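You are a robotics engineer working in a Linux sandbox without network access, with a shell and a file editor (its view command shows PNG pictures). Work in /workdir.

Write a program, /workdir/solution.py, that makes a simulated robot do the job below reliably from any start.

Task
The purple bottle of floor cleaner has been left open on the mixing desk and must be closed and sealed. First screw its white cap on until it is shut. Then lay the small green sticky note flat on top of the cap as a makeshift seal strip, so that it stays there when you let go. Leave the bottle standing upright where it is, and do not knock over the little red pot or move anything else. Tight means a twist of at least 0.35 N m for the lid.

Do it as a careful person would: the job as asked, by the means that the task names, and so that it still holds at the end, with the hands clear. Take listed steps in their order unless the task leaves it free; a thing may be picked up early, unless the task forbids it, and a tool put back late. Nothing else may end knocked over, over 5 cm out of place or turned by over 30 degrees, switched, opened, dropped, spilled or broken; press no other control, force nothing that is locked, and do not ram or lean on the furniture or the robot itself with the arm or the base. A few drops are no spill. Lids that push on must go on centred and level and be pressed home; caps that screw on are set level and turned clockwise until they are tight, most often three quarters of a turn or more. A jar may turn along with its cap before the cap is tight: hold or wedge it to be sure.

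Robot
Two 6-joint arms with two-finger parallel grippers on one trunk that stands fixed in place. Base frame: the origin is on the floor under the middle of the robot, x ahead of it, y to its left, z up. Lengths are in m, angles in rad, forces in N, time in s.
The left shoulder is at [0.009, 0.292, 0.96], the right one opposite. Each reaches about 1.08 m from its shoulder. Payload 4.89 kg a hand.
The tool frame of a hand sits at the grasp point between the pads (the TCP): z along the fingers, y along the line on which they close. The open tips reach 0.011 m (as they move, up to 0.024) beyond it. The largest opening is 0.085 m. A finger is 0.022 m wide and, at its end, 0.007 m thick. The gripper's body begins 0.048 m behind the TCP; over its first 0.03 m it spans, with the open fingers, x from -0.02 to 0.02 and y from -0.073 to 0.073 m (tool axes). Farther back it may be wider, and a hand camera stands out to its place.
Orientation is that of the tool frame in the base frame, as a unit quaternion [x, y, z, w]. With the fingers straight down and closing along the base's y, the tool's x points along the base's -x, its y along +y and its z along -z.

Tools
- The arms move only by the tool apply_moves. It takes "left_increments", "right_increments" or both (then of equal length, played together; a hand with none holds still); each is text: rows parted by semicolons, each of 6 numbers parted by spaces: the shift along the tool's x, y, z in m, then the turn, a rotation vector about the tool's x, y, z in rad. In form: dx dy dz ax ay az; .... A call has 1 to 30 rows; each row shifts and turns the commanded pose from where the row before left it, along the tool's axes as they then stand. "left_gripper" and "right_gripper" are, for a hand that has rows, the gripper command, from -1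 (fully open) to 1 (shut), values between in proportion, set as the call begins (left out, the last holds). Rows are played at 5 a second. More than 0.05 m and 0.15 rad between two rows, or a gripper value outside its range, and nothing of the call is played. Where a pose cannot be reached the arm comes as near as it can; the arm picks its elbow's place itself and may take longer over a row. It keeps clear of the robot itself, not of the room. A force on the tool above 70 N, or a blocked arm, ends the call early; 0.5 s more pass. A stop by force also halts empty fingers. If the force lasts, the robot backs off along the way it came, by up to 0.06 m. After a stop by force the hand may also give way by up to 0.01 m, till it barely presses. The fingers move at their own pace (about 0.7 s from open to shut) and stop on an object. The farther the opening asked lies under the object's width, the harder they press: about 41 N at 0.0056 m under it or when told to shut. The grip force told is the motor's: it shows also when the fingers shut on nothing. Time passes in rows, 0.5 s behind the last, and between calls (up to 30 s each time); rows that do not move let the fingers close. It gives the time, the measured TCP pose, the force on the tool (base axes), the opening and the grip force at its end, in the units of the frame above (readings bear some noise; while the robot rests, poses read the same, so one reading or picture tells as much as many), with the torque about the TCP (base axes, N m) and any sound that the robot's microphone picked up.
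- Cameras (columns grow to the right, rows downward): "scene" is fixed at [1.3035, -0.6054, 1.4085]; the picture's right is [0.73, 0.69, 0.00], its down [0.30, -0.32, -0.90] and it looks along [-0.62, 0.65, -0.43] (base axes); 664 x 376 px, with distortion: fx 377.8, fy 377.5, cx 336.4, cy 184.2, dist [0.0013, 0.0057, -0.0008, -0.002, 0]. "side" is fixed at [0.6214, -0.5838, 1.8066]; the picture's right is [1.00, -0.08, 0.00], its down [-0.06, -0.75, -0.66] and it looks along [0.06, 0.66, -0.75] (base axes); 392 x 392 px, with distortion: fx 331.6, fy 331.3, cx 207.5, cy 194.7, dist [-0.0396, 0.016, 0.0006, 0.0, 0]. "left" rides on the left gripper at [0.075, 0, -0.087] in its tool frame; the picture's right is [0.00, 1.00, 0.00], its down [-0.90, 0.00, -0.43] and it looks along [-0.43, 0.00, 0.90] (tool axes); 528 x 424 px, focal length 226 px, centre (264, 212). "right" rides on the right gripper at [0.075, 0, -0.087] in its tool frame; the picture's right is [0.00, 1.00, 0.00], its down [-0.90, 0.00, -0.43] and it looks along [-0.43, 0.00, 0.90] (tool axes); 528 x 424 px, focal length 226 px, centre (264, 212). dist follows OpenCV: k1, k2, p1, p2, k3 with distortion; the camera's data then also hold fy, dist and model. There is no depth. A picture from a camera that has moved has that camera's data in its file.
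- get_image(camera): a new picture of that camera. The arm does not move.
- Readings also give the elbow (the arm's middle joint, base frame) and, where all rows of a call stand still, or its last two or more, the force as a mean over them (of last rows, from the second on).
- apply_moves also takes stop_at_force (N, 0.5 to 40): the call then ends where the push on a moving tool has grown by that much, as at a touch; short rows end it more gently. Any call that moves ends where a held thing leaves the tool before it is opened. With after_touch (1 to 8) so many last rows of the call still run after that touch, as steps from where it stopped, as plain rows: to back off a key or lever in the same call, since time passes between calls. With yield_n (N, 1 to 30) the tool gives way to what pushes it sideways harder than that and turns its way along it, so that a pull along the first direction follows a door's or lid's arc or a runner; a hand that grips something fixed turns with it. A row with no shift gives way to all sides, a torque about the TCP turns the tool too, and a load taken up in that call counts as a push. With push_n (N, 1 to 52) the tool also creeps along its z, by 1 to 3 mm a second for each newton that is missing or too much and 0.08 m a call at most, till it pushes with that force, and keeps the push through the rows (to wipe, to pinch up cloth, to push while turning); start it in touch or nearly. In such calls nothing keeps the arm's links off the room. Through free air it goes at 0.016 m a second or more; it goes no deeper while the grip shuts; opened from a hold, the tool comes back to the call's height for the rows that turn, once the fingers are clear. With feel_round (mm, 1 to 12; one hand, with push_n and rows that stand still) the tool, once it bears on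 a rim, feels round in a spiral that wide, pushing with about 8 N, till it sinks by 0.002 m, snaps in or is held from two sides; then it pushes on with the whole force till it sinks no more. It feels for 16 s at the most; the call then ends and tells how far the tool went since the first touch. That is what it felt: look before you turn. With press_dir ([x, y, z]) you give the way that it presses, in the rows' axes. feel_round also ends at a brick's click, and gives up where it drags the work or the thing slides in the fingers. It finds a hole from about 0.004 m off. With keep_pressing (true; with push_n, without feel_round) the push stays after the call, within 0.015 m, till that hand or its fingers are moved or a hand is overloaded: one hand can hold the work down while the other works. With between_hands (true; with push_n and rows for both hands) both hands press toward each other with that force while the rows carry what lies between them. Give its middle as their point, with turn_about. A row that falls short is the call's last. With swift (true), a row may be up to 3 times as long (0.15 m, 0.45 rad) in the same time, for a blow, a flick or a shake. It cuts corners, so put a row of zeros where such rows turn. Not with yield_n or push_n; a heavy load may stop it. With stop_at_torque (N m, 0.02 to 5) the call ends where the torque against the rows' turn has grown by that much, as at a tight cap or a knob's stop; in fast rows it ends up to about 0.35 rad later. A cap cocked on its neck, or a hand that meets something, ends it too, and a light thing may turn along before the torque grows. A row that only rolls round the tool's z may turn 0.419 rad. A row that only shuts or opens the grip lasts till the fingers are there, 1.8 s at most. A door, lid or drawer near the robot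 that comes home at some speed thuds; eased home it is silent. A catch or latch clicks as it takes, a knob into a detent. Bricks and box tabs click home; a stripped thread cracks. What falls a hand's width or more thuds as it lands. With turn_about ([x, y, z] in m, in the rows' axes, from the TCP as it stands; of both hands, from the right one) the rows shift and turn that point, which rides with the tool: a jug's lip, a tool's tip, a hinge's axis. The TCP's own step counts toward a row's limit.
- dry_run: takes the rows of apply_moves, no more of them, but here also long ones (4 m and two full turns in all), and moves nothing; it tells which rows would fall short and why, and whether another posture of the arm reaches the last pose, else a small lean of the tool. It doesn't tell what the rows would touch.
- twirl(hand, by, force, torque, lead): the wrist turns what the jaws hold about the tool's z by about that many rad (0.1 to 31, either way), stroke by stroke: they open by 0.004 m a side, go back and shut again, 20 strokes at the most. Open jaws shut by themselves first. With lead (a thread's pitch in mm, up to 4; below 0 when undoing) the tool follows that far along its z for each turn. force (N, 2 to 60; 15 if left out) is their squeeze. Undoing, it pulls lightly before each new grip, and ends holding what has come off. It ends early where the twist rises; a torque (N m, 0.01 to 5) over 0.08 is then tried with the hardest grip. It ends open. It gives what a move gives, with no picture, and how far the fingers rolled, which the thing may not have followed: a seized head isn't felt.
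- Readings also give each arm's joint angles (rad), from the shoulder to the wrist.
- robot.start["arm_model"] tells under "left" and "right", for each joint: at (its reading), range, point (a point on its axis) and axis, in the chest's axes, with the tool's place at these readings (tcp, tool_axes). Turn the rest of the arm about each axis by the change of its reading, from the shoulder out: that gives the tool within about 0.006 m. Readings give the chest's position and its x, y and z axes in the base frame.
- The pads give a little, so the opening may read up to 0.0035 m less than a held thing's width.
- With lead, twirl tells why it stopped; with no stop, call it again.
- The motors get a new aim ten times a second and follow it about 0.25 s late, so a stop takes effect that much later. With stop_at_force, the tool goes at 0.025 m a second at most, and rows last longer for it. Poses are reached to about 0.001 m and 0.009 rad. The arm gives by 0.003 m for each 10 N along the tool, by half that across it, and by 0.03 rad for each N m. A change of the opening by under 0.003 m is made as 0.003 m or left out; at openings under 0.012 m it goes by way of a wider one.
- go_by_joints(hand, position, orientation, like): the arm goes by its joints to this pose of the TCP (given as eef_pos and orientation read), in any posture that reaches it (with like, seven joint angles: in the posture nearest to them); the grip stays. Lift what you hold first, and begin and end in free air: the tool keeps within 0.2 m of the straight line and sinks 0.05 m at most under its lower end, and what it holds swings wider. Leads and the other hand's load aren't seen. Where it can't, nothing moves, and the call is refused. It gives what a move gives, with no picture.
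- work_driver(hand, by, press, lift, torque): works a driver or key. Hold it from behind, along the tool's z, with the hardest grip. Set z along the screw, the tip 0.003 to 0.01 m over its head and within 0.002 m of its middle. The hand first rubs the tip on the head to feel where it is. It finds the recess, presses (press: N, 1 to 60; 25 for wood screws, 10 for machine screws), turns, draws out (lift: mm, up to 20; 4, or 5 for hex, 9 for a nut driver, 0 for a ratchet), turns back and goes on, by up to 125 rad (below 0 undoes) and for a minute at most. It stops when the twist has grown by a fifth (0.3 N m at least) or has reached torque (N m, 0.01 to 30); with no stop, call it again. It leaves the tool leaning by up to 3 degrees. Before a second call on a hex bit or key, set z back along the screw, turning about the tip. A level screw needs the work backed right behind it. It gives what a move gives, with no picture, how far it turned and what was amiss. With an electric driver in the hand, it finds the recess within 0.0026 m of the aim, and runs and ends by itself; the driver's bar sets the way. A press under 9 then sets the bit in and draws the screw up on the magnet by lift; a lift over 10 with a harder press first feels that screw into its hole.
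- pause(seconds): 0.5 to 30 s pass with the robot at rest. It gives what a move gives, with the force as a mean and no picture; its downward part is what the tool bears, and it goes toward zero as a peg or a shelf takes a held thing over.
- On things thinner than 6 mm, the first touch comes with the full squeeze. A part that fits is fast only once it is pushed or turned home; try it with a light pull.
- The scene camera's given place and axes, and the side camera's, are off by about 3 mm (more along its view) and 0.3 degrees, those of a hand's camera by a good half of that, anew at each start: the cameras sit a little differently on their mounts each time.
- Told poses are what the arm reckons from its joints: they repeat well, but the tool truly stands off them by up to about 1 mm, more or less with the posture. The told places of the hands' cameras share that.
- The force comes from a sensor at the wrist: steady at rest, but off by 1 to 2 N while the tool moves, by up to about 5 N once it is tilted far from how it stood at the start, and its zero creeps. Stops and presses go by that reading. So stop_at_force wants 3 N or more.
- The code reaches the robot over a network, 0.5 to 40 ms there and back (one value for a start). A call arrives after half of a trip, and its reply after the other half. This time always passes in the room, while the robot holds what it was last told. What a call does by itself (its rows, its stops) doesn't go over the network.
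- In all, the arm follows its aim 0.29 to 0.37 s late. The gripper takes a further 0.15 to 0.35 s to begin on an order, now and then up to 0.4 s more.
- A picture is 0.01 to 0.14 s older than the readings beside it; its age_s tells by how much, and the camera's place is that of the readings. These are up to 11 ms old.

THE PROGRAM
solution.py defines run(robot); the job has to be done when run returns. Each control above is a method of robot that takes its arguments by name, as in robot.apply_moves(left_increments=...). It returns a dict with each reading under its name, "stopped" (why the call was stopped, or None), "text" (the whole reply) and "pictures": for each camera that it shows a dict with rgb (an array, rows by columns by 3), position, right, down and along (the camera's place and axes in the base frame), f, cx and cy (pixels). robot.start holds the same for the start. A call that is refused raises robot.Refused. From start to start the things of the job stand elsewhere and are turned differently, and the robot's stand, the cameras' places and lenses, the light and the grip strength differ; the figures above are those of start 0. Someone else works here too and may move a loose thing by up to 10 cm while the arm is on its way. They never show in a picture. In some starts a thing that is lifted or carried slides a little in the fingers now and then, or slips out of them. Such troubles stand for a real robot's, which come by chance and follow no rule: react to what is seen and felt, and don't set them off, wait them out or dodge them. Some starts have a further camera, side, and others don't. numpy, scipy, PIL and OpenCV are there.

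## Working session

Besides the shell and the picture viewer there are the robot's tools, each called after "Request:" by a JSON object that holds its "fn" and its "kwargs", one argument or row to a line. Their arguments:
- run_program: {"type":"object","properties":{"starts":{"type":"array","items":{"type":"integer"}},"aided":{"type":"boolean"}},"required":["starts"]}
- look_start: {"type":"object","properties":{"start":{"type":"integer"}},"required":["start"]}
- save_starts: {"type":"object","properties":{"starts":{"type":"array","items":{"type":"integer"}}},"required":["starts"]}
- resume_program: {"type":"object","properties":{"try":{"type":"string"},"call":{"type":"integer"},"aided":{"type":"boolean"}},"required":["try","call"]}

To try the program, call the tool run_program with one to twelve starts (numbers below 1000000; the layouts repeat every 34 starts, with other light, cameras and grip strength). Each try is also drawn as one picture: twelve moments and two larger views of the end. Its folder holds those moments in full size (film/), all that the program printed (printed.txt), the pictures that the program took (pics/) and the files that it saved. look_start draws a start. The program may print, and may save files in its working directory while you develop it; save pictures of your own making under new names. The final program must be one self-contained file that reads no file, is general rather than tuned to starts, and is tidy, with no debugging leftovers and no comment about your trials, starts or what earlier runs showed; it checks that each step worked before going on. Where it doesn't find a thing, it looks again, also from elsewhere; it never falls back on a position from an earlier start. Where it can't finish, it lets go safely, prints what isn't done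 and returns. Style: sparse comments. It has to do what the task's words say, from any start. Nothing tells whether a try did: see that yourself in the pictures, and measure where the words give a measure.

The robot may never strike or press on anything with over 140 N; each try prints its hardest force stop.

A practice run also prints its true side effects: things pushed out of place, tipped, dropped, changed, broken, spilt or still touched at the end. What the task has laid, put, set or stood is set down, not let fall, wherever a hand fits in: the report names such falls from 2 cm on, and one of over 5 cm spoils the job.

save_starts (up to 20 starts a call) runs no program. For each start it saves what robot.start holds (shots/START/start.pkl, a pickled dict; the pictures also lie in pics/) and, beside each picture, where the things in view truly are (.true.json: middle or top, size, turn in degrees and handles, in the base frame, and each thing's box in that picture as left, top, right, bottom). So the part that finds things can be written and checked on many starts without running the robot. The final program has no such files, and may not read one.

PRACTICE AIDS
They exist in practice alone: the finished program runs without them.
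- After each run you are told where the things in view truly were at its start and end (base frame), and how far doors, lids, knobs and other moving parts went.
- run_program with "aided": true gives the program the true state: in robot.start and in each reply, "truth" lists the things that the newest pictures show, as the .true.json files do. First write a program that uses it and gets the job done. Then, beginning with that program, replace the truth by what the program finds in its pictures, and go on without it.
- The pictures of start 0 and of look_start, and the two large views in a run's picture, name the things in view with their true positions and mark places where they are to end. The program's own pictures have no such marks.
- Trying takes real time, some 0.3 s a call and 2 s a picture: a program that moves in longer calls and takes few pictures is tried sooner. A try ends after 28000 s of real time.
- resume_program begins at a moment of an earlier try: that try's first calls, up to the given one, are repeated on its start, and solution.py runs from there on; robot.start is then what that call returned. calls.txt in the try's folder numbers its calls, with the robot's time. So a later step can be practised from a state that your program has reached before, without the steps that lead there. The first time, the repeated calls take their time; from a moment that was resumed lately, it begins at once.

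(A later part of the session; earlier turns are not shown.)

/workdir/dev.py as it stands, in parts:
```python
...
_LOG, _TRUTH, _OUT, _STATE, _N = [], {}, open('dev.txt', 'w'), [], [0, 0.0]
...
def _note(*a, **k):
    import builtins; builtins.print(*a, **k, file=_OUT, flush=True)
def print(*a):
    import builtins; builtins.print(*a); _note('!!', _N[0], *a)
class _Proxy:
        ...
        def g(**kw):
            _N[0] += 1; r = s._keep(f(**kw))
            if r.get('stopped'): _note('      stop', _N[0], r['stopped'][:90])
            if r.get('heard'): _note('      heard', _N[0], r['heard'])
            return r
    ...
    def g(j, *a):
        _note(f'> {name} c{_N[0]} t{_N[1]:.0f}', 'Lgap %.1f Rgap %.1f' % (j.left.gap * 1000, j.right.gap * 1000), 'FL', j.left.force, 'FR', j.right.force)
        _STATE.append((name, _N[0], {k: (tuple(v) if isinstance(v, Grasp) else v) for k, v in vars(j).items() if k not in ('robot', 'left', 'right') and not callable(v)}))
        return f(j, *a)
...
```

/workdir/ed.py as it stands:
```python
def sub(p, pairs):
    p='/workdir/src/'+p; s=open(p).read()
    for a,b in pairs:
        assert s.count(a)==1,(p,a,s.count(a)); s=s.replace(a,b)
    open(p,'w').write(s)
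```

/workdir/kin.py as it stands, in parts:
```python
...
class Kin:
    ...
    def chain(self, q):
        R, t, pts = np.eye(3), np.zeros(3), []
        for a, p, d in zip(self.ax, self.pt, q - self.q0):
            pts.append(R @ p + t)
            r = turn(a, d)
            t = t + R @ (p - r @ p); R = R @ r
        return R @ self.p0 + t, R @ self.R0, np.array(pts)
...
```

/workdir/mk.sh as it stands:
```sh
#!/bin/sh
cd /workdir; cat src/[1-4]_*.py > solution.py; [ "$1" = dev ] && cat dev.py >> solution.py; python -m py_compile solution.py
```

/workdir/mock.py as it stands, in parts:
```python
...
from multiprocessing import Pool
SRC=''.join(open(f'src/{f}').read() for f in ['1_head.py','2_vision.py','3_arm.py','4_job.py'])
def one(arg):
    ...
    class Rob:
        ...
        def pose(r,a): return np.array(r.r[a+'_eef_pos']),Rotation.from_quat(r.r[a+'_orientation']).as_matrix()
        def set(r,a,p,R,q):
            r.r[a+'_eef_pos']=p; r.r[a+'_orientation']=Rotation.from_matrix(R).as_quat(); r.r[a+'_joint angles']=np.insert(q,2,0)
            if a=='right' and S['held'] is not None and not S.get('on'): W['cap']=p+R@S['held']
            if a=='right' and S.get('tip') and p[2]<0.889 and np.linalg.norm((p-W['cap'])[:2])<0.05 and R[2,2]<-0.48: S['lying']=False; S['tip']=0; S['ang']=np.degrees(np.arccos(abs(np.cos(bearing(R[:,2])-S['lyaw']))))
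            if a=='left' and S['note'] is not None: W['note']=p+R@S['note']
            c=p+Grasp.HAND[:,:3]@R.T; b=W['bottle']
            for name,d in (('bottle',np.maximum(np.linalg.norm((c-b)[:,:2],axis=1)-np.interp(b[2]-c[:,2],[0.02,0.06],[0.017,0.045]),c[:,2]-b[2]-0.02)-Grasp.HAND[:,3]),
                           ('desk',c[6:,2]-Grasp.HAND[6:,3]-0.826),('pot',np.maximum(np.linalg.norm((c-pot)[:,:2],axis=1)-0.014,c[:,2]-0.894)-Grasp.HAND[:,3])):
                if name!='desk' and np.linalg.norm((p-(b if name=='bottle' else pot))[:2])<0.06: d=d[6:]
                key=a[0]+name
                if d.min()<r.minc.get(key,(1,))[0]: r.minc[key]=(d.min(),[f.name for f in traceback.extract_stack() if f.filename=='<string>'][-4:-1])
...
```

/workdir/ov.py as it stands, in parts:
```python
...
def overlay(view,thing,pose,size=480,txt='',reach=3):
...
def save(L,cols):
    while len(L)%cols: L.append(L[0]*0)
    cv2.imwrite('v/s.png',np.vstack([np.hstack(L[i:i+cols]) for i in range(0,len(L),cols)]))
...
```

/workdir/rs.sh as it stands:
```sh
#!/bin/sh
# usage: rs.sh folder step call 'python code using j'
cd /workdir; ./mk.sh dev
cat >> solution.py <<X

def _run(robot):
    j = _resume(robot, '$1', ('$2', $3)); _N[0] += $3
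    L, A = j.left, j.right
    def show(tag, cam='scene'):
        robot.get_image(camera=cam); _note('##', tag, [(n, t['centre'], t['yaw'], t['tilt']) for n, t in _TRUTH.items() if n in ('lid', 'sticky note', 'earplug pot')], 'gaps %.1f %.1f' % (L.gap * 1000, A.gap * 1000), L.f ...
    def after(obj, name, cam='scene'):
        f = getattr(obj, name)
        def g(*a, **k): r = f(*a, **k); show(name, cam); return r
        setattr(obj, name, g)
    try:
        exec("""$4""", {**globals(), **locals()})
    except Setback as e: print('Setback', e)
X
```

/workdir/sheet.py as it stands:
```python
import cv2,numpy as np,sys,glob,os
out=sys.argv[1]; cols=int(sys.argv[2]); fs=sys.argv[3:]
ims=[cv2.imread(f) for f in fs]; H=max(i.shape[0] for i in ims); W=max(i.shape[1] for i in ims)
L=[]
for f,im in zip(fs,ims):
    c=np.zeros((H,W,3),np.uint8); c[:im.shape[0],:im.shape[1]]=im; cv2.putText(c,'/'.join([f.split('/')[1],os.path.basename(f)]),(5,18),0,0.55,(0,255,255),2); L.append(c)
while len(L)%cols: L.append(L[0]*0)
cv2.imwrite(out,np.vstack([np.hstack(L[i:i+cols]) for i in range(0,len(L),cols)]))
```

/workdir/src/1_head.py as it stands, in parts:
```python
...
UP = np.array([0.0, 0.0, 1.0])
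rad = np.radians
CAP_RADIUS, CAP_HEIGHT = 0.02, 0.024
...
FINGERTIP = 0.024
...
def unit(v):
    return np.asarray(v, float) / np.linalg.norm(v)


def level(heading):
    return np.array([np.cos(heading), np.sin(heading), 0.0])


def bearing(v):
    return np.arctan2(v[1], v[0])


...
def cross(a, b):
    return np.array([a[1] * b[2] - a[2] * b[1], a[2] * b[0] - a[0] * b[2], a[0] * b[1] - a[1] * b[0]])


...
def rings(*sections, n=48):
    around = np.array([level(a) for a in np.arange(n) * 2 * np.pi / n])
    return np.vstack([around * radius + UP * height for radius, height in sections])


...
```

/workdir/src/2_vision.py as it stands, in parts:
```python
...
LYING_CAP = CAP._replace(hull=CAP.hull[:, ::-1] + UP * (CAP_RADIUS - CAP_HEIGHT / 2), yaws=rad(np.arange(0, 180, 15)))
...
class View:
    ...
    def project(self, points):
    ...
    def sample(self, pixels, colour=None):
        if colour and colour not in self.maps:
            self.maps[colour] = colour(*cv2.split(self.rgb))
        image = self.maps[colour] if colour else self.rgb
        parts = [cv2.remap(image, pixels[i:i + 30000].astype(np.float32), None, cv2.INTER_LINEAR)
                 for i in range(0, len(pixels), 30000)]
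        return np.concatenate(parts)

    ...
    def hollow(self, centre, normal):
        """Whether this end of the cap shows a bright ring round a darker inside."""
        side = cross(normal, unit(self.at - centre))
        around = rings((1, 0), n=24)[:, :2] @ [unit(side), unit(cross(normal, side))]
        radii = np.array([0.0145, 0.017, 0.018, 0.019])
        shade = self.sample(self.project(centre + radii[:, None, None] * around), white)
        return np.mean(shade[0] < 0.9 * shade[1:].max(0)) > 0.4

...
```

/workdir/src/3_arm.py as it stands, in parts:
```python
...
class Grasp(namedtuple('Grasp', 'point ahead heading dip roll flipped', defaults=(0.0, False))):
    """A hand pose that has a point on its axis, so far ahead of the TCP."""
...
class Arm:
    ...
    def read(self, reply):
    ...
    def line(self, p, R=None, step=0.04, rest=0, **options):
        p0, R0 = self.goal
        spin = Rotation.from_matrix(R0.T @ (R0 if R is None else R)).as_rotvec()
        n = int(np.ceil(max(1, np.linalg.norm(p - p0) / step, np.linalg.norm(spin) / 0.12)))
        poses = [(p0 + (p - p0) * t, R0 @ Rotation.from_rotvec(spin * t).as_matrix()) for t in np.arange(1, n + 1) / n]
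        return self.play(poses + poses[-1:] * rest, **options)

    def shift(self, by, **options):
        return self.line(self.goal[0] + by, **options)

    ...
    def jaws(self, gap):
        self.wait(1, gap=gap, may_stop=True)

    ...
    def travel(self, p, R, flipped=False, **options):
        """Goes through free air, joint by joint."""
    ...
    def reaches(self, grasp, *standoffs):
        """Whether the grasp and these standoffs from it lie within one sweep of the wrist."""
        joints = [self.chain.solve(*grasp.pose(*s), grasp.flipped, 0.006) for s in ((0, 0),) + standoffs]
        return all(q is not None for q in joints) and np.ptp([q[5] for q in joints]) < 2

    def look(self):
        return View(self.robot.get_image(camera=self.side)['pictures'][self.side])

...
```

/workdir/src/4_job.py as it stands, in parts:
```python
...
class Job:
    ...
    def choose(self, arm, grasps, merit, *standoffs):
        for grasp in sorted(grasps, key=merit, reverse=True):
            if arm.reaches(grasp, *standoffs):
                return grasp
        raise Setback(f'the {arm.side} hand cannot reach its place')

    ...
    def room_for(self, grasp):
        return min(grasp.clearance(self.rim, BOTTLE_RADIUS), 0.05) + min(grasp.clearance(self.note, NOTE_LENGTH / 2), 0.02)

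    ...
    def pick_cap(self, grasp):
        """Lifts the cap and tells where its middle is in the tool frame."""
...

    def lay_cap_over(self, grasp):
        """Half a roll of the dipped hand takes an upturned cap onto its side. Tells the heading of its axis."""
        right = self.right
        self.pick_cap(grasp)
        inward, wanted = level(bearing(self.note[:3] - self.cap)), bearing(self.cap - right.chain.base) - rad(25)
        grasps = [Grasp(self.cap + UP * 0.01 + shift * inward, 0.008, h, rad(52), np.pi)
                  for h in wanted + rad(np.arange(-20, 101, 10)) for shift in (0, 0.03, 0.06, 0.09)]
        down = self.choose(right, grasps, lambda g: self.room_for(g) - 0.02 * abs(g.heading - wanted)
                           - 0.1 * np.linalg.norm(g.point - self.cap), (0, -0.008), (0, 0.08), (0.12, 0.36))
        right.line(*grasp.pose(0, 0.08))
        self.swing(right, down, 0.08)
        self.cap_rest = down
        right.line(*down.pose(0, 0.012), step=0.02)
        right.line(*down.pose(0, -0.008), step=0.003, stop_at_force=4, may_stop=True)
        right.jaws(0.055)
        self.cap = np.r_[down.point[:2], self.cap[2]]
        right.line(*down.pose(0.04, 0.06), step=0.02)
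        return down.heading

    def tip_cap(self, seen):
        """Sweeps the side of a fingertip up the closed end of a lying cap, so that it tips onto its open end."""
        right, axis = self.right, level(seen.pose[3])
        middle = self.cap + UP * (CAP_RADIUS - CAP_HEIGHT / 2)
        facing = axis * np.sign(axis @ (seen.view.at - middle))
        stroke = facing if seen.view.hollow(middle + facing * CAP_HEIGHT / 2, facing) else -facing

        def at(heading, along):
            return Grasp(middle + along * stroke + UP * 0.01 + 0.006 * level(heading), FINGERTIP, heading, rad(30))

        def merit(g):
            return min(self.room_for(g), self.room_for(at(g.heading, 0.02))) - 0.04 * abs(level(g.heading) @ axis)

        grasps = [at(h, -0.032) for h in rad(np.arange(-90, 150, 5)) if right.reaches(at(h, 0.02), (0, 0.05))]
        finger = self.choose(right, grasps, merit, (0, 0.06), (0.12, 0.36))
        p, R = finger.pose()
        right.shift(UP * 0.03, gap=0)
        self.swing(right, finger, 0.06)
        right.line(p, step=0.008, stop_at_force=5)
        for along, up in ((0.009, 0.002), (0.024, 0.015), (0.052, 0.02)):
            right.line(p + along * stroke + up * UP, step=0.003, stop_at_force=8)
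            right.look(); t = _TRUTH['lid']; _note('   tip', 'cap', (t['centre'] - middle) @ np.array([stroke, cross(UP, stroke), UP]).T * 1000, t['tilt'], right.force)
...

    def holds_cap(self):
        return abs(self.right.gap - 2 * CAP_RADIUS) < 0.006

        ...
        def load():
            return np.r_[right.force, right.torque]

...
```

```bash
cd /workdir && sed -n '159,170p;199,208p' runs/032_start6/calls.txt | tr '\n' ';'; ls runs/032_start6/film runs/032_start6/pics | head -60 | tr '\n' ' '; grep "lying q" runs/032_start6/dev.txt | cut -c1-100
```

```text
159 279.7 s get_image;160 282.5 s apply_moves;161 285.0 s apply_moves;162 285.9 s apply_moves;163 288.9 s apply_moves;164 290.4 s apply_moves;165 290.4 s get_image;166 292.5 s apply_moves;167 292.5 s get_image;168 295.1 s apply_moves;169 295.1 s get_image;170 296.2 s apply_moves;199 355.4 s get_image;200 357.9 s apply_moves;201 359.8 s apply_moves;202 360.7 s apply_moves;203 363.8 s apply_moves;204 365.2 s apply_moves;205 365.2 s get_image;206 367.3 s apply_moves;207 367.3 s get_image;208 370.0 s apply_moves;runs/032_start6/film: 00_208s.png 01_220s.png 02_235s.png 03_248s.png 04_261s.png 05_276s.png 06_290s.png 07_310s.png 08_327s.png 09_348s.png 10_367s.png 11_384s.png  runs/032_start6/pics: 184_right.json 184_right.png 191_right.json 191_right.png 193_right.json 193_right.png 200_right.json 200_right.png 202_right.json 202_right.png 204_right.json 204_right.png 210_right.json 210_right.png 216_right.json 216_right.png 218_right.json 218_right.png 235_right.json 235_right.png 237_right.json 237_right.png 243_right.json 243_right.png 246_right.json 246_right.png 248_right.json 248_right.png 254_right.json 254_right.png 256_right.json 256_right.png 257_right.json 257_right.png       lying q1.00 yaw 76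   1 c157 lying1 q1.00 err [-1.8  0.2 -3.8] tilt 90 y-15 b130.0
      lying q1.00 yaw 76   3 c159 lying2 q1.00 err [-1.6 -0.2 -4.2] tilt 90 y-15 b130.0
      lying q0.71 yaw 133   5 c175 lying1 q0.71 err [-10.2   0.4   4.4] tilt 180 y-84 b130.0
      lying q0.81 yaw 73   7 c180 lying1 q0.81 err [-6.6  0.2  4. ] tilt 180 y-84 b130.0
      lying q0.54 yaw 86   9 c182 lying2 q0.54 err [-6.  -0.8  3.7] tilt 180 y-84 b130.0
      lying q1.00 yaw 14   11 c197 lying1 q1.00 err [-3.4 -0.8 -2.9] tilt 90 y103 b130.0
      lying q1.00 yaw 14   13 c199 lying2 q1.00 err [-1.6 -1.2 -4.4] tilt 90 y103 b130.0
      lying q0.85 yaw 29   15 c215 lying1 q0.85 err [-8.5 -0.7  1.9] tilt 0 y175 b130.0
      lying q0.50 yaw 28   17 c217 lying2 q0.50 err [-6.6 -1.   0.7] tilt 0 y175 b130.0
```

```bash
cd /workdir && cd runs/032_start6 && python ../../sheet.py ../../v/s.png 4 pics/193_right.png pics/200_right.png pics/204_right.png film/06_290s.png pics/237_right.png pics/243_right.png pics/246_right.png pics/248_right.png
```

```text
(no output)
```

View /workdir/v/s.png

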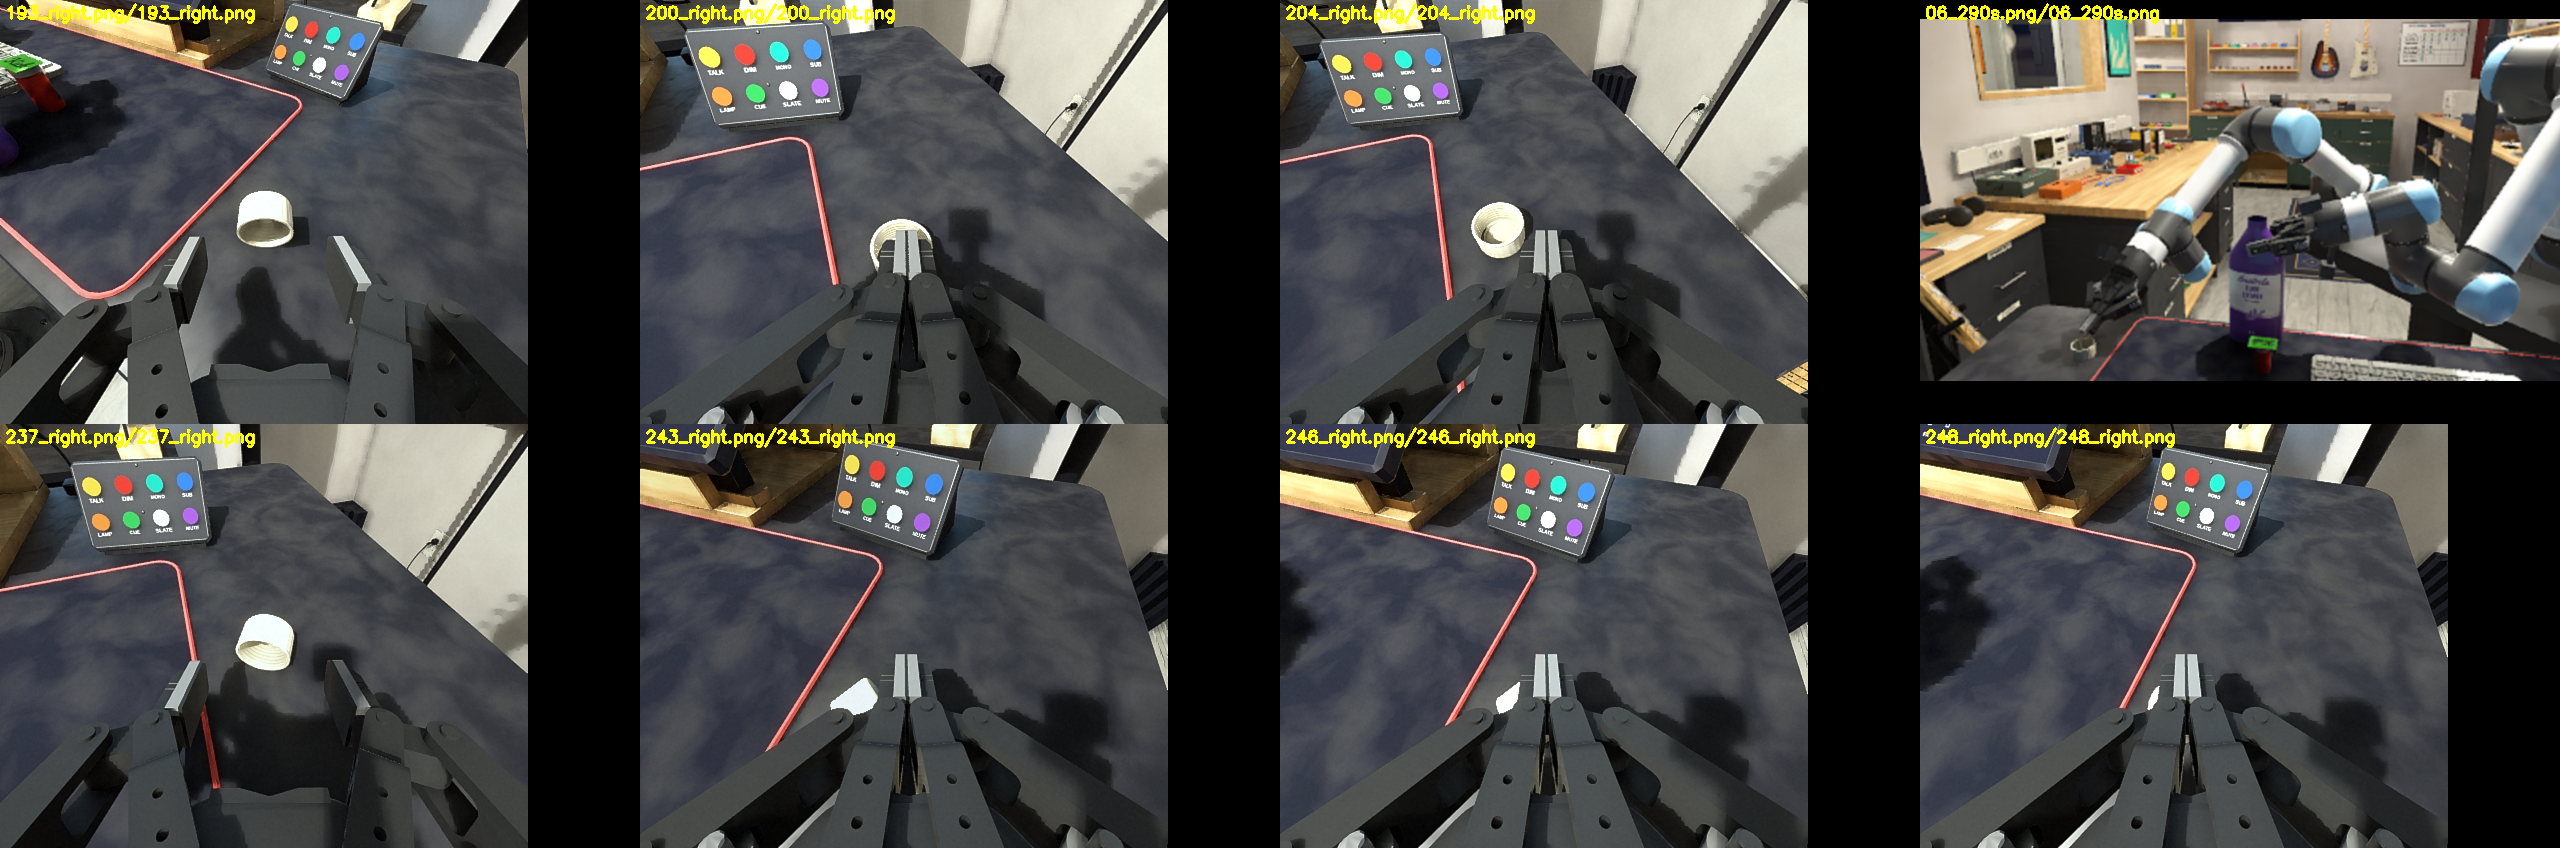

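```bash
cd /workdir && python - <<'E'
from ed import sub
s=open('src/4_job.py').read()
a=s.index("    def lay_cap_over(self"); b=s.index("    def holds_cap(self")
s=s[:a]+'''    def lay_cap_over(self, grasp):
        """Half a roll of the dipped hand takes an upturned cap onto its side. Tells the heading of its axis."""
        def merit(g):
            too_far = max(np.linalg.norm((g.point - right.chain.base)[:2]) - 0.93, 0)
            detour = 0.01 * abs(g.heading - grasp.heading) + 0.05 * np.linalg.norm(g.point - self.cap)
            return self.room_for(g) - 0.3 * too_far - detour

        right, inward = self.right, level(bearing(self.note[:3] - self.cap))
        grasps = [Grasp(self.cap + UP * 0.01 + shift * inward, 0.008, h, rad(52), np.pi)
                  for h in grasp.heading + rad(np.arange(-50, 51, 10)) for shift in (0, 0.04, 0.08, 0.12)]
        down = self.choose(right, grasps, merit, (0, -0.008), (0, 0.08))
        self.pick_cap(grasp)
        right.line(*grasp.pose(0, 0.08))
        right.travel(*down.pose(0, 0.08))
        self.cap_rest = down
        right.line(*down.pose(0, 0.012), step=0.02)
        right.line(*down.pose(0, -0.008), step=0.003, stop_at_force=4, may_stop=True)
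        right.jaws(0.055)
        self.cap = np.r_[down.point[:2], self.cap[2]]
        right.line(*down.pose(0.04, 0.06), step=0.02)
        return down.heading

    def tip_cap(self, seen):
        """Sweeps a fingertip up the closed end of a lying cap, so that it tips onto its open end."""
        def at(heading, dip, along):
            return Grasp(middle + along * stroke + UP * 0.012 * np.cos(dip), FINGERTIP, heading, dip)

        def merit(g):
            overhang = np.cos(g.dip) * abs(level(g.heading) @ axis)
            return min(self.room_for(g), self.room_for(at(g.heading, g.dip, 0.018)), 0.05) - 0.06 * overhang

        right, axis = self.right, level(seen.pose[3])
        middle = self.cap + UP * (CAP_RADIUS - CAP_HEIGHT / 2)
        facing = axis * np.sign(axis @ (seen.view.at - middle))
        stroke = facing if seen.view.hollow(middle + facing * CAP_HEIGHT / 2, facing) else -facing
        grasps = [at(h, dip, -0.04) for h in seen.grasp.heading + rad(np.arange(-60, 61, 10))
                  for dip in rad([35, 45, 55, 65, 75]) if right.reaches(at(h, dip, 0.018), (0, 0.05))]
        finger = self.choose(right, grasps, merit, (0, 0.06))
        p, R = finger.pose()
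        right.shift(UP * 0.04, gap=0)
        right.travel(p + UP * 0.06, R)
        right.line(p, step=0.008, stop_at_force=5)
        for along, up in ((0.013, 0.002), (0.028, 0.015), (0.058, 0.02)):
            right.line(p + along * stroke + up * UP, step=0.003, stop_at_force=8)
            right.look(); t = _TRUTH['lid']; _note('   tip', np.degrees([finger.heading, finger.dip, seen.pose[3]]), 'cap', (t['centre'] - middle) @ np.array([stroke, cross(UP, stroke), UP]).T * 1000, t['tilt'], right.force)
        self.cap = self.cap + 0.03 * stroke
        right.shift(UP * 0.03)

'''+s[b:]
open('src/4_job.py','w').write(s)
s=open('mock.py').read()
s=s.replace("S.get('tip') and p[2]<0.889 and np.linalg.norm((p-W['cap'])[:2])<0.05 and R[2,2]<-0.48","S.get('tip') and (p+.024*R[:,2])[2]<0.874 and R[2,2]<-0.52")
s=s.replace("np.degrees(np.arccos(abs(np.cos(bearing(R[:,2])-S['lyaw']))))","np.degrees(np.arccos(abs(R[:,2]@level(S['lyaw']))))").replace("90)<50","90)<60")
open('mock.py','w').write(s)
E
python mock.py all 2 upside; python mock.py all 2 upside,cap; ./rs.sh 029_start6 tip_cap 151 "
j.turned = 0
for i in range(3):
    try:
        g = j.find_cap(j.seat_heading()); show('done', 'right')
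        if i < 2: j.lay_cap_over(g)
    except Setback as e:
        print('Setback', e); j.set_cap_aside()
"
```

```text
0 0 OK ['tip angle 55']  {'b': [987.0, 63.0], 'n': [806.0, 113.0]}
2 0 OK ['tip angle 44']  {'b': [1015.0, 39.0], 'n': [806.0, 113.0]}
5 0 OK ['tip angle 56']  {'b': [897.0, -51.0], 'n': [735.0, 113.0]}
5 1 OK ['tip angle 55']  {'b': [897.0, -51.0], 'n': [735.0, 113.0]}
8 0 OK ['tip angle 55']  {'b': [880.0, -34.0], 'n': [735.0, 113.0]}
15 0 OK ['tip angle 37']  {'b': [960.0, -57.0], 'n': [806.0, 113.0]}
15 1 OK ['tip angle 36']  {'b': [960.0, -57.0], 'n': [806.0, 113.0]}
16 0 OK ['tip angle 57']  {'b': [946.0, 102.0], 'n': [771.0, 149.0]}
16 1 OK ['tip angle 58']  {'b': [946.0, 102.0], 'n': [771.0, 149.0]}
68 of 68 clean 49 calls 291
0 1 OK ['tip angle 56']  {'b': [987.0, 63.0], 'n': [806.0, 113.0]}
2 0 OK ['tip angle 45']  {'b': [1015.0, 39.0], 'n': [806.0, 113.0]}
8 0 OK ['tip angle 55']  {'b': [880.0, -34.0], 'n': [735.0, 113.0]}
10 1 OK ['tip angle 55']  {'b': [847.0, 3.0], 'n': [735.0, 113.0]}
12 0 OK ['tip angle 45'] {'rbottle': (-22, ['find_cap', 'lay_cap_over', 'travel'])} {'b': [858.0, -54.0], 'n': [735.0, 113.0]}
12 1 OK ['tip angle 35']  {'b': [858.0, -54.0], 'n': [735.0, 113.0]}
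15 0 OK ['tip angle 56']  {'b': [960.0, -57.0], 'n': [806.0, 113.0]}
16 1 OK ['tip angle 45']  {'b': [946.0, 102.0], 'n': [771.0, 149.0]}
18 1 OK ['tip angle 57']  {'b': [910.0, 67.0], 'n': [806.0, 113.0]}
68 of 68 clean 50 calls 297
```

Request:
{"fn": "resume_program", "kwargs": {
  "try": "029_start6",
  "call": 151,
  "aided": true
}}

```text
start 6: the program ran to its end; ended at 403 s after 80 calls; force stops 0; side effects: floor cleaner is still touched; picture: runs/033_start6/film.png
truly, at the start (base frame, m): cleaner bottle middle [0.689, 0.031, 0.968], turned 127.0 degrees; sticky note middle [0.735, 0.113, 0.894], turned -45.0 degrees; lid middle [0.962, -0.141, 0.853], turned -45.0 degrees
truly, at the end (base frame, m): cleaner bottle middle [0.69, 0.032, 0.968], turned 130.0 degrees; sticky note middle [0.735, 0.114, 0.894], turned -45.0 degrees; lid middle [1.016, -0.157, 0.853], turned 123.0 degrees; earplug pot middle [0.735, 0.114, 0.869], turned -45.0 degrees; keypad mute button middle [1.091, 0.056, 0.875], slid to -0.0 (shut 0.0, open 0.003); keypad sub button middle [1.108, 0.068, 0.902], slid to -0.0 (shut 0.0, open 0.003); keypad slate button middle [1.073, 0.082, 0.875], slid to -0.0 (shut 0.0, open 0.003); desk mat middle [0.633, 0.261, 0.842], turned -45.0 degrees; keypad mono button middle [1.09, 0.094, 0.902], slid to -0.0 (shut 0.0, open 0.003); keypad cue button middle [1.055, 0.108, 0.875], slid to -0.0 (shut 0.0, open 0.003); talkback keypad middle [1.087, 0.111, 0.881], turned -55.0 degrees; keypad dim button middle [1.072, 0.12, 0.902], slid to -0.0 (shut 0.0, open 0.003); computer keyboard middle [0.572, 0.294, 0.851], turned -45.0 degrees; keypad lamp button middle [1.036, 0.134, 0.875], slid to -0.0 (shut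 0.0, open 0.003); keypad talk button middle [1.053, 0.146, 0.902], slid to -0.0 (shut 0.0, open 0.003); standing desk middle [0.728, 0.359, 0.798], slid to -0.0 (shut 0.0, open 0.3)
truly, parts that move: keypad mute button slides from 0 (shut) to 3 (open) mm: -0 at the start, -0 to -0 on the way, -0 at the end; keypad slate button slides from 0 (shut) to 3 (open) mm: -0 at the start, -0 to -0 on the way, -0 at the end; keypad sub button slides from 0 (shut) to 3 (open) mm: -0 at the start, -0 to -0 on the way, -0 at the end; keypad cue button slides from 0 (shut) to 3 (open) mm: -0 at the start, -0 to -0 on the way, -0 at the end; keypad mono button slides from 0 (shut) to 3 (open) mm: -0 at the start, -0 to -0 on the way, -0 at the end; keypad dim button slides from 0 (shut) to 3 (open) mm: -0 at the start, -0 to -0 on the way, -0 at the end; keypad lamp button slides from 0 (shut) to 3 (open) mm: -0 at the start, -0 to -0 on the way, -0 at the end; keypad talk button slides from 0 (shut) to 3 (open) mm: -0 at the start, -0 to -0 on the way, -0 at the end
Setback the right hand stopped in row 6 (right hand): the held thing left the tool; the commanded pose is now the measured one
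Setback the right hand stopped in row 9 (right hand): the held thing left the tool; the commanded pose is now the measured one
```

```bash
cd /workdir && grep -v "lying q" runs/033_start6/dev.txt | cut -c1-150
```

```text
> find_cap c152 t267 Lgap 54.4 Rgap 65.5 FL [1.1 2.9 8.1] FR [-1.5 -3.1  1.3]
   0 c157 cap1 q0.81 err [ 3.9  0.  -1.5] tilt 90 y-15 b130.0
   2 c159 cap2 q0.55 err [ 3.6 -0.4 -1.6] tilt 90 y-15 b130.0
> tip_cap c159 t278 Lgap 54.4 Rgap 65.5 FL [1.2 2.6 7.9] FR [-2.  -2.9  1.1]
   tip [26.9 65.  75.5] cap [ 0.6  0.2 -3.4] 89 [-0.8 -0.7  0.3]
   tip [26.9 65.  75.5] cap [ 6.7  0.7 -3.4] 89 [-0.9 -1.4  0.2]
   tip [26.9 65.  75.5] cap [ 6.7  0.7 -3.4] 89 [-0.6 -0.7 -0.1]
   4 c175 cap1 q0.85 err [ 3.3  0.5 -0.3] tilt 89 y-11 b130.0
   6 c177 cap2 q0.50 err [ 3.3  0.  -1. ] tilt 89 y-11 b130.0
> tip_cap c177 t307 Lgap 54.4 Rgap 65.5 FL [0.8 3.1 8.2] FR [-1.8 -2.5  1.7]
   tip [26.9 75.  77.2] cap [ 0.  -0.7 -3.3] 89 [-0.7 -0.4  0.6]
   tip [26.9 75.  77.2] cap [ 6.1 -0.4 -2.3] 78 [-0.8 -0.9 -0.5]
   tip [26.9 75.  77.2] cap [ 29.7  -0.2 -11.3] 0 [-0.9 -0.6  0.3]
   8 c193 cap1 q1.00 err [-1.3 -0.4  4.9] tilt 0 y40 b130.0
   10 c195 cap2 q1.00 err [-1.  -0.6  4.2] tilt 0 y40 b130.0
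## done [('sticky note', [0.735, 0.114, 0.894], -45.0, 0), ('lid', [0.944, -0.163, 0.853], 40.0, 0), ('earplug pot', [0.735, 0.114, 0.869], -45.0, 0)]
> lay_cap_over c196 t339 Lgap 54.4 Rgap 65.1 FL [1.4 3.  8.1] FR [-1.7 -3.   0.9]
      stop 201 stopped in row 6 (right hand): the held thing left the tool; the commanded pose is now the
!! 201 Setback the right hand stopped in row 6 (right hand): the held thing left the tool; the commanded pose is now the measured one
> leave_cap c201 t349 Lgap 54.4 Rgap 18.1 FL [1.2 3.5 8.1] FR [-2.2 -2.9  0.6]
> find_cap c204 t355 Lgap 54.4 Rgap 60.9 FL [1.3 3.3 8.2] FR [-2.7 -2.5  1.9]
   12 c208 cap1 q1.00 err [-1.6  0.2  5. ] tilt 0 y81 b130.0
   14 c210 cap2 q0.99 err [-1.2 -0.2  4.1] tilt 0 y81 b130.0
## done [('sticky note', [0.735, 0.114, 0.894], -45.0, 0), ('lid', [0.969, -0.168, 0.853], 81.0, 0), ('earplug pot', [0.735, 0.114, 0.869], -45.0, 0)]
> lay_cap_over c211 t364 Lgap 54.4 Rgap 65.5 FL [0.4 3.2 8.2] FR [-1.8 -3.   1.4]
      stop 216 stopped in row 9 (right hand): the held thing left the tool; the commanded pose is now the
!! 216 Setback the right hand stopped in row 9 (right hand): the held thing left the tool; the commanded pose is now the measured one
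> leave_cap c216 t375 Lgap 54.4 Rgap 6.3 FL [1.1 2.5 7.9] FR [-1.6 -2.2  0.8]
> find_cap c219 t380 Lgap 54.4 Rgap 60.1 FL [0.8 3.2 8.2] FR [-1.9 -2.7  0.7]
   16 c223 cap1 q1.00 err [-2.6  0.5  5.2] tilt 0 y123 b130.0
   18 c228 cap1 q1.00 err [-3.   0.   5.5] tilt 0 y123 b130.0
   20 c230 cap2 q1.00 err [-1.8 -0.2  4. ] tilt 0 y123 b130.0
## done [('sticky note', [0.735, 0.114, 0.894], -45.0, 0), ('lid', [1.016, -0.157, 0.853], 123.0, 0), ('earplug pot', [0.735, 0.114, 0.869], -45.0, 0)
```

```bash
cd /workdir && python - <<'E'
from ed import sub
sub('4_job.py',[("""        right.line(p, step=0.008, stop_at_force=5)
        for along, up in ((0.013, 0.002), (0.028, 0.015), (0.058, 0.02)):
            right.line(p + along * stroke + up * UP, step=0.003, stop_at_force=8)
""","""        right.line(p, step=0.008, stop_at_force=5)
        right.shift(-UP * 0.03, step=0.003, stop_at_force=4, may_stop=True)
        on_desk = right.p - UP * 0.011 * (np.cos(finger.dip) + R[:, 2] @ stroke)
        for along, up in ((0.01, 0.02), (0.025, 0.035), (0.04, 0.038), (0.065, 0.04)):
            right.line(on_desk + along * stroke + up * UP, step=0.003, stop_at_force=8)
""")])
E
./rs.sh 029_start6 tip_cap 151 "
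j.turned = 0
for i in range(4):
    try:
        g = j.find_cap(j.seat_heading()); show('done', 'right')
        if i < 3: j.lay_cap_over(g)
    except Setback as e:
        print('Setback'); j.set_cap_aside()
"
```

```text
(no output)
```

Request:
{"fn": "resume_program", "kwargs": {
  "try": "029_start6",
  "call": 151,
  "aided": true
}}

```text
start 6: the program ran to its end; ended at 644 s after 201 calls; force stops 0; side effects: floor cleaner is still touched; picture: runs/034_start6/film.png
truly, at the start (base frame, m): cleaner bottle middle [0.689, 0.031, 0.968], turned 127.0 degrees; sticky note middle [0.735, 0.113, 0.894], turned -45.0 degrees; lid middle [0.962, -0.141, 0.853], turned -45.0 degrees
truly, at the end (base frame, m): cleaner bottle middle [0.689, 0.032, 0.968], turned 130.0 degrees; sticky note middle [0.735, 0.114, 0.894], turned -45.0 degrees; lid middle [0.94, -0.216, 0.853], turned 107.0 degrees; desk stand button middle [0.885, -0.229, 0.797], slid to -0.0 (shut 0.0, open 0.003); desk down button middle [0.849, -0.192, 0.797], slid to -0.0 (shut 0.0, open 0.003); desk up button middle [0.83, -0.174, 0.797], slid to -0.0 (shut 0.0, open 0.003); earplug pot middle [0.735, 0.114, 0.869], turned -45.0 degrees; desk mat middle [0.633, 0.261, 0.842], turned -45.0 degrees; computer keyboard middle [0.572, 0.294, 0.851], turned -45.0 degrees; keypad mute button middle [1.091, 0.056, 0.875], slid to -0.0 (shut 0.0, open 0.003); keypad slate button middle [1.073, 0.082, 0.875], slid to -0.0 (shut 0.0, open 0.003); keypad sub button middle [1.108, 0.068, 0.902], slid to -0.0 (shut 0.0, open 0.003); keypad mono button middle [1.09, 0.094, 0.902], slid to -0.0 (shut 0.0, open 0.003); keypad cue button middle [1.055, 0.108, 0.875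], slid to -0.0 (shut 0.0, open 0.003); keypad lamp button middle [1.036, 0.134, 0.875], slid to -0.0 (shut 0.0, open 0.003); standing desk middle [0.728, 0.359, 0.798], slid to -0.0 (shut 0.0, open 0.3)
truly, parts that move: keypad mute button slides from 0 (shut) to 3 (open) mm: -0 at the start, -0 to -0 on the way, -0 at the end; keypad slate button slides from 0 (shut) to 3 (open) mm: -0 at the start, -0 to -0 on the way, -0 at the end; keypad sub button slides from 0 (shut) to 3 (open) mm: -0 at the start, -0 to -0 on the way, -0 at the end; keypad cue button slides from 0 (shut) to 3 (open) mm: -0 at the start, -0 to -0 on the way, -0 at the end; keypad mono button slides from 0 (shut) to 3 (open) mm: -0 at the start, -0 to -0 on the way, -0 at the end; keypad dim button slides from 0 (shut) to 3 (open) mm: -0 at the start, -0 to -0 on the way, -0 at the end; keypad lamp button slides from 0 (shut) to 3 (open) mm: -0 at the start, -0 to -0 on the way, -0 at the end; keypad talk button slides from 0 (shut) to 3 (open) mm: -0 at the start, -0 to -0 on the way, -0 at the end
Setback
```

```bash
cd /workdir && grep -E "tip|##|!!|lay_cap" runs/034_start6/dev.txt | cut -c1-130
```

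```text
> tip_cap c159 t278 Lgap 54.4 Rgap 65.5 FL [1.3 2.5 7.9] FR [-1.6 -2.9  1.1]
   tip [26.9 65.  75.4] cap [ 0.5  0.2 -3.6] 89 [-1.4 -1.1 -0.1]
   tip [26.9 65.  75.4] cap [ 6.6  0.7 -2.6] 79 [-1.7 -0.7 -0.2]
   tip [26.9 65.  75.4] cap [15.8  1.1 -0.6] 60 [-0.9 -1.4  0. ]
   tip [26.9 65.  75.4] cap [ 31.8   3.2 -11.6] 0 [-0.5 -1.3  0.3]
## done [('sticky note', [0.735, 0.114, 0.894], -45.0, 0), ('lid', [0.947, -0.158, 0.853], 43.0, 0), ('earplug pot', [0.735, 0.114
> lay_cap_over c181 t313 Lgap 54.4 Rgap 65.5 FL [1.6 2.9 8.4] FR [-1.5 -2.8  1.4]
> tip_cap c198 t352 Lgap 54.4 Rgap 64.9 FL [1.5 2.6 8.6] FR [-2.1 -2.7  0.8]
   tip [26.9 75.  76.5] cap [-0.3  0.1 -4.6] 90 [-1.2  0.   0.3]
   tip [26.9 75.  76.5] cap [ 5.1 -0.6 -2.6] 106 [-0.7 -0.6  0. ]
   tip [26.9 75.  76.5] cap [ 30.5   0.3 -12.6] 180 [-0.5 -0.1  0.2]
   tip [26.9 75.  76.5] cap [ 30.5   0.3 -12.6] 180 [-1.3 -0.4  0.8]
> lay_cap_over c219 t388 Lgap 54.4 Rgap 64.9 FL [0.7 3.4 8.3] FR [-2.3 -3.2  1.3]
!! 224 Setback
> lay_cap_over c233 t414 Lgap 54.4 Rgap 64.9 FL [0.8 3.2 8.3] FR [-1.9 -2.3  0.8]
> tip_cap c251 t454 Lgap 54.4 Rgap 65.5 FL [1.2 3.1 8.4] FR [-1.9 -2.8  0.9]
   tip [23.9 75.  79.3] cap [-1.2 -0.2 -4.1] 90 [-0.8 -0.2 -0.4]
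   tip [23.9 75.  79.3] cap [ 6.1 -0.9 -3.1] 78 [-1.1 -0.9 -0.6]
   tip [23.9 75.  79.3] cap [14.1 -0.4 -1.1] 59 [-1.   0.2 -0.1]
   tip [23.9 75.  79.3] cap [ 30.2   0.6 -12.1] 0 [-0.9  0.1  0.1]
## done [('sticky note', [0.735, 0.114, 0.894], -45.0, 0), ('lid', [0.952, -0.189, 0.853], 70.0, 0), ('earplug pot', [0.735, 0.114
> lay_cap_over c273 t489 Lgap 54.4 Rgap 65.1 FL [1.4 2.7 8.4] FR [-2.1 -2.6  0.9]
> tip_cap c291 t528 Lgap 54.4 Rgap 64.9 FL [1.1 2.6 8.1] FR [-1.9 -2.6  0.8]
   tip [23.9 75.  72.3] cap [-0.8 -4.8 -6.1] 90 [-0.8 -0.2  0.1]
   tip [23.9 75.  72.3] cap [ 3.3 -7.7 -4.1] 102 [-0.8 -0.3 -0.7]
   tip [23.9 75.  72.3] cap [ 29.4 -14.1 -14.1] 180 [-0.6 -1.2  0.6]
   tip [23.9 75.  72.3] cap [ 29.4 -14.1 -14.1] 180 [-0.4 -0.7 -0.4]
> lay_cap_over c312 t564 Lgap 54.4 Rgap 65.5 FL [0.8 3.5 8.6] FR [-1.6 -3.2  1.2]
> tip_cap c330 t604 Lgap 54.4 Rgap 65.5 FL [1.7 2.9 8.4] FR [-1.5 -2.7  1.1]
   tip [23.9 75.  75. ] cap [-0.9 -0.6 -3.7] 90 [-0.4 -1.  -1.3]
   tip [23.9 75.  75. ] cap [ 5.4 -1.  -1.7] 76 [-0.2 -1.4 -0.6]
   tip [23.9 75.  75. ] cap [13.9 -1.8 -0.7] 55 [-0.8 -0.7  0.1]
   tip [23.9 75.  75. ] cap [ 28.7  -3.  -11.7] 0 [-0.7 -0.5 -1.2]
## done [('sticky note', [0.735, 0.114, 0.894], -45.0, 0), ('lid', [0.94, -0.216, 0.853], 107.0, 0), ('earplug pot', [0.735, 0.114
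```

```bash
cd /workdir && cat > t12.py <<'E'
from ov import *
import glob
np.set_printoptions(precision=2)
L=[]
for d in sys.argv[1:]:
  for i,e in enumerate(pickle.load(open(f'runs/{d}/log.pkl','rb'))):
    if e[0]=='measure' and e[2]=='lying' and len(e[1])==2 and e[7]>0.85:
        v=View(e[1][-1]); pose=e[6]; axis=level(pose[3]); mid=pose[:3]+UP*.008; f=axis*np.sign(axis@(v.at-mid)); c=mid+f*.012
        side = cross(f, unit(v.at - c)); around = rings((1, 0), n=24)[:, :2] @ [unit(side), unit(cross(f, side))]
        radii = np.array([0.004,0.01,0.0145, 0.017, 0.018, 0.019]); sh=v.sample(v.project(c + radii[:, None, None] * around), white)
        print(d,i,v.hollow(c,f),np.mean(sh[2]<0.9*sh[3:].max(0)).round(2),np.median(sh,1)); L.append(overlay(v,LYING_CAP,pose,200,f'{i} {v.hollow(c,f)}'))
save(L,7)
E
python t12.py 034_start6 032_start6
```

```text
034_start6 3 True 0.67 [0.33 0.33 0.34 0.37 0.58 0.63]
034_start6 11 True 0.79 [0.52 0.51 0.51 0.65 0.65 0.49]
034_start6 23 True 0.83 [0.36 0.35 0.35 0.39 0.5  0.56]
034_start6 31 True 0.79 [0.58 0.58 0.61 0.75 0.71 0.55]
034_start6 39 True 0.75 [0.34 0.31 0.34 0.35 0.51 0.59]
032_start6 3 True 0.71 [0.33 0.29 0.31 0.33 0.6  0.66]
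032_start6 13 True 0.46 [0.87 0.86 0.81 0.81 0.85 0.82]
```

View /workdir/v/s.png

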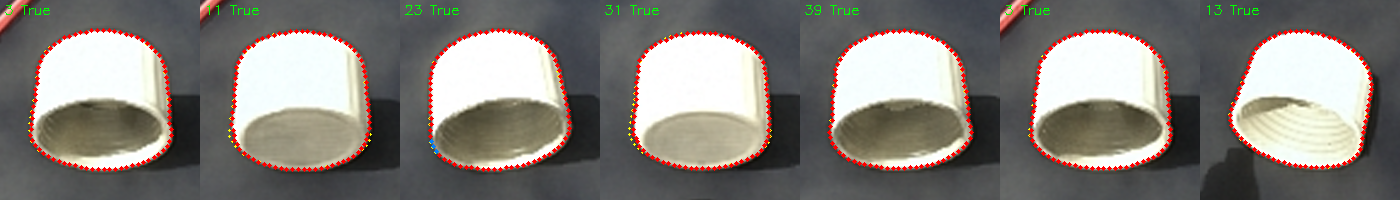

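```bash
cd /workdir && cat > t13.py <<'E'
from ov import *
import glob,collections
np.set_printoptions(precision=2)
R=collections.defaultdict(list)
for d in sorted(glob.glob('runs/02[4-9]*')+glob.glob('runs/03*')):
  try: log=pickle.load(open(f'{d}/log.pkl','rb'))
  except: continue
  for i,e in enumerate(log):
    if e[0]=='measure' and e[2] in('lying','cap') and len(e[1])==2 and e[7]>0.85 and e[5] and e[6][2]<0.9:
        v=View(e[1][-1]); pose=e[6]
        if e[2]=='lying': axis=level(pose[3]); mid=pose[:3]+UP*.008; f=axis*np.sign(axis@(v.at-mid)); c=mid+f*.012; k='lying'
        else: f=UP; c=pose[:3]+UP*.012; k='up' if e[5][2]<45 else 'down'
        side = cross(f, unit(v.at - c)); around = rings((1, 0), n=24)[:, :2] @ [unit(side), unit(cross(f, side))]
        radii = np.array([0.005,0.01,0.0145, 0.017, 0.018, 0.019]); sh=v.sample(v.project(c + radii[:, None, None] * around), white)
        R[k].append((np.mean(sh[2]<0.9*sh[3:].max(0)),sh[:2].std()/sh[:2].mean()))
for k,v in R.items(): print(k,' '.join('%.2f/%.3f'%x for x in sorted(v)))
E
python t13.py
```

```text
Traceback (most recent call last):
  File "/workdir/t13.py", line 9, in <module>
    if e[0]=='measure' and e[2] in('lying','cap') and len(e[1])==2 and e[7]>0.85 and e[5] and e[6][2]<0.9:
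                                                                       ~^^^
IndexError: tuple index out of range
```

```bash
cd /workdir && sed -i "s/if e\[0\]=='measure' and/if e[0]=='measure' and len(e)>7 and/" t13.py && python t13.py
```

```text
up 0.00/0.002 0.00/0.002 0.00/0.002 0.00/0.002 0.00/0.002 0.00/0.002 0.00/0.002 0.00/0.003 0.00/0.003 0.00/0.003 0.00/0.003 0.00/0.003 0.00/0.003 0.00/0.003 0.00/0.003 0.00/0.003 0.00/0.003 0.00/0.003 0.00/0.003 0.00/0.004 0.00/0.004 0.00/0.004 0.00/0.007 0.00/0.009 0.00/0.009 0.00/0.009 0.00/0.009 0.00/0.011
down 0.58/0.283 0.58/0.349 0.58/0.352 0.62/0.340 0.67/0.348 0.67/0.351 0.71/0.352 0.71/0.360 0.75/0.345 0.75/0.352 0.79/0.331 0.79/0.361 0.79/0.367 0.83/0.340 0.83/0.367
lying 0.46/0.071 0.67/0.262 0.67/0.267 0.67/0.334 0.71/0.258 0.75/0.215 0.79/0.035 0.79/0.036 0.79/0.156 0.83/0.214
```

```bash
cd /workdir && python - <<'E'
from ed import sub
import re
sub('2_vision.py',[("bright ring round a darker inside","bright ring round a darker, unevenly lit inside"),
("np.array([0.0145, 0.017, 0.018, 0.019])","np.array([0.005, 0.01, 0.0145, 0.017, 0.018, 0.019])"),
("np.mean(shade[0] < 0.9 * shade[1:].max(0)) > 0.4","np.mean(shade[2] < 0.9 * shade[3:].max(0)) > 0.35 and shade[:2].std() > 0.05 * shade[:2].mean()")])
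s=open('src/4_job.py').read()
s=re.sub(r"            right.look\(\); t = _TRUTH.*\n","",s)
open('src/4_job.py','w').write(s)
E
python mock.py all 1; ./mk.sh dev; grep -n "_note\|_TRUTH" src/*.py | grep -v "def \|self\.\w*_note\|self\.note" | cut -c1-80
```

```text
34 of 34 clean 34 calls 239
src/4_job.py:373:                twist = max((felt[3:] + cross(right.p - self.ca
src/4_job.py:432:            _note('      fixed', (seen[:3] - (_true(NOTE) or [0
```

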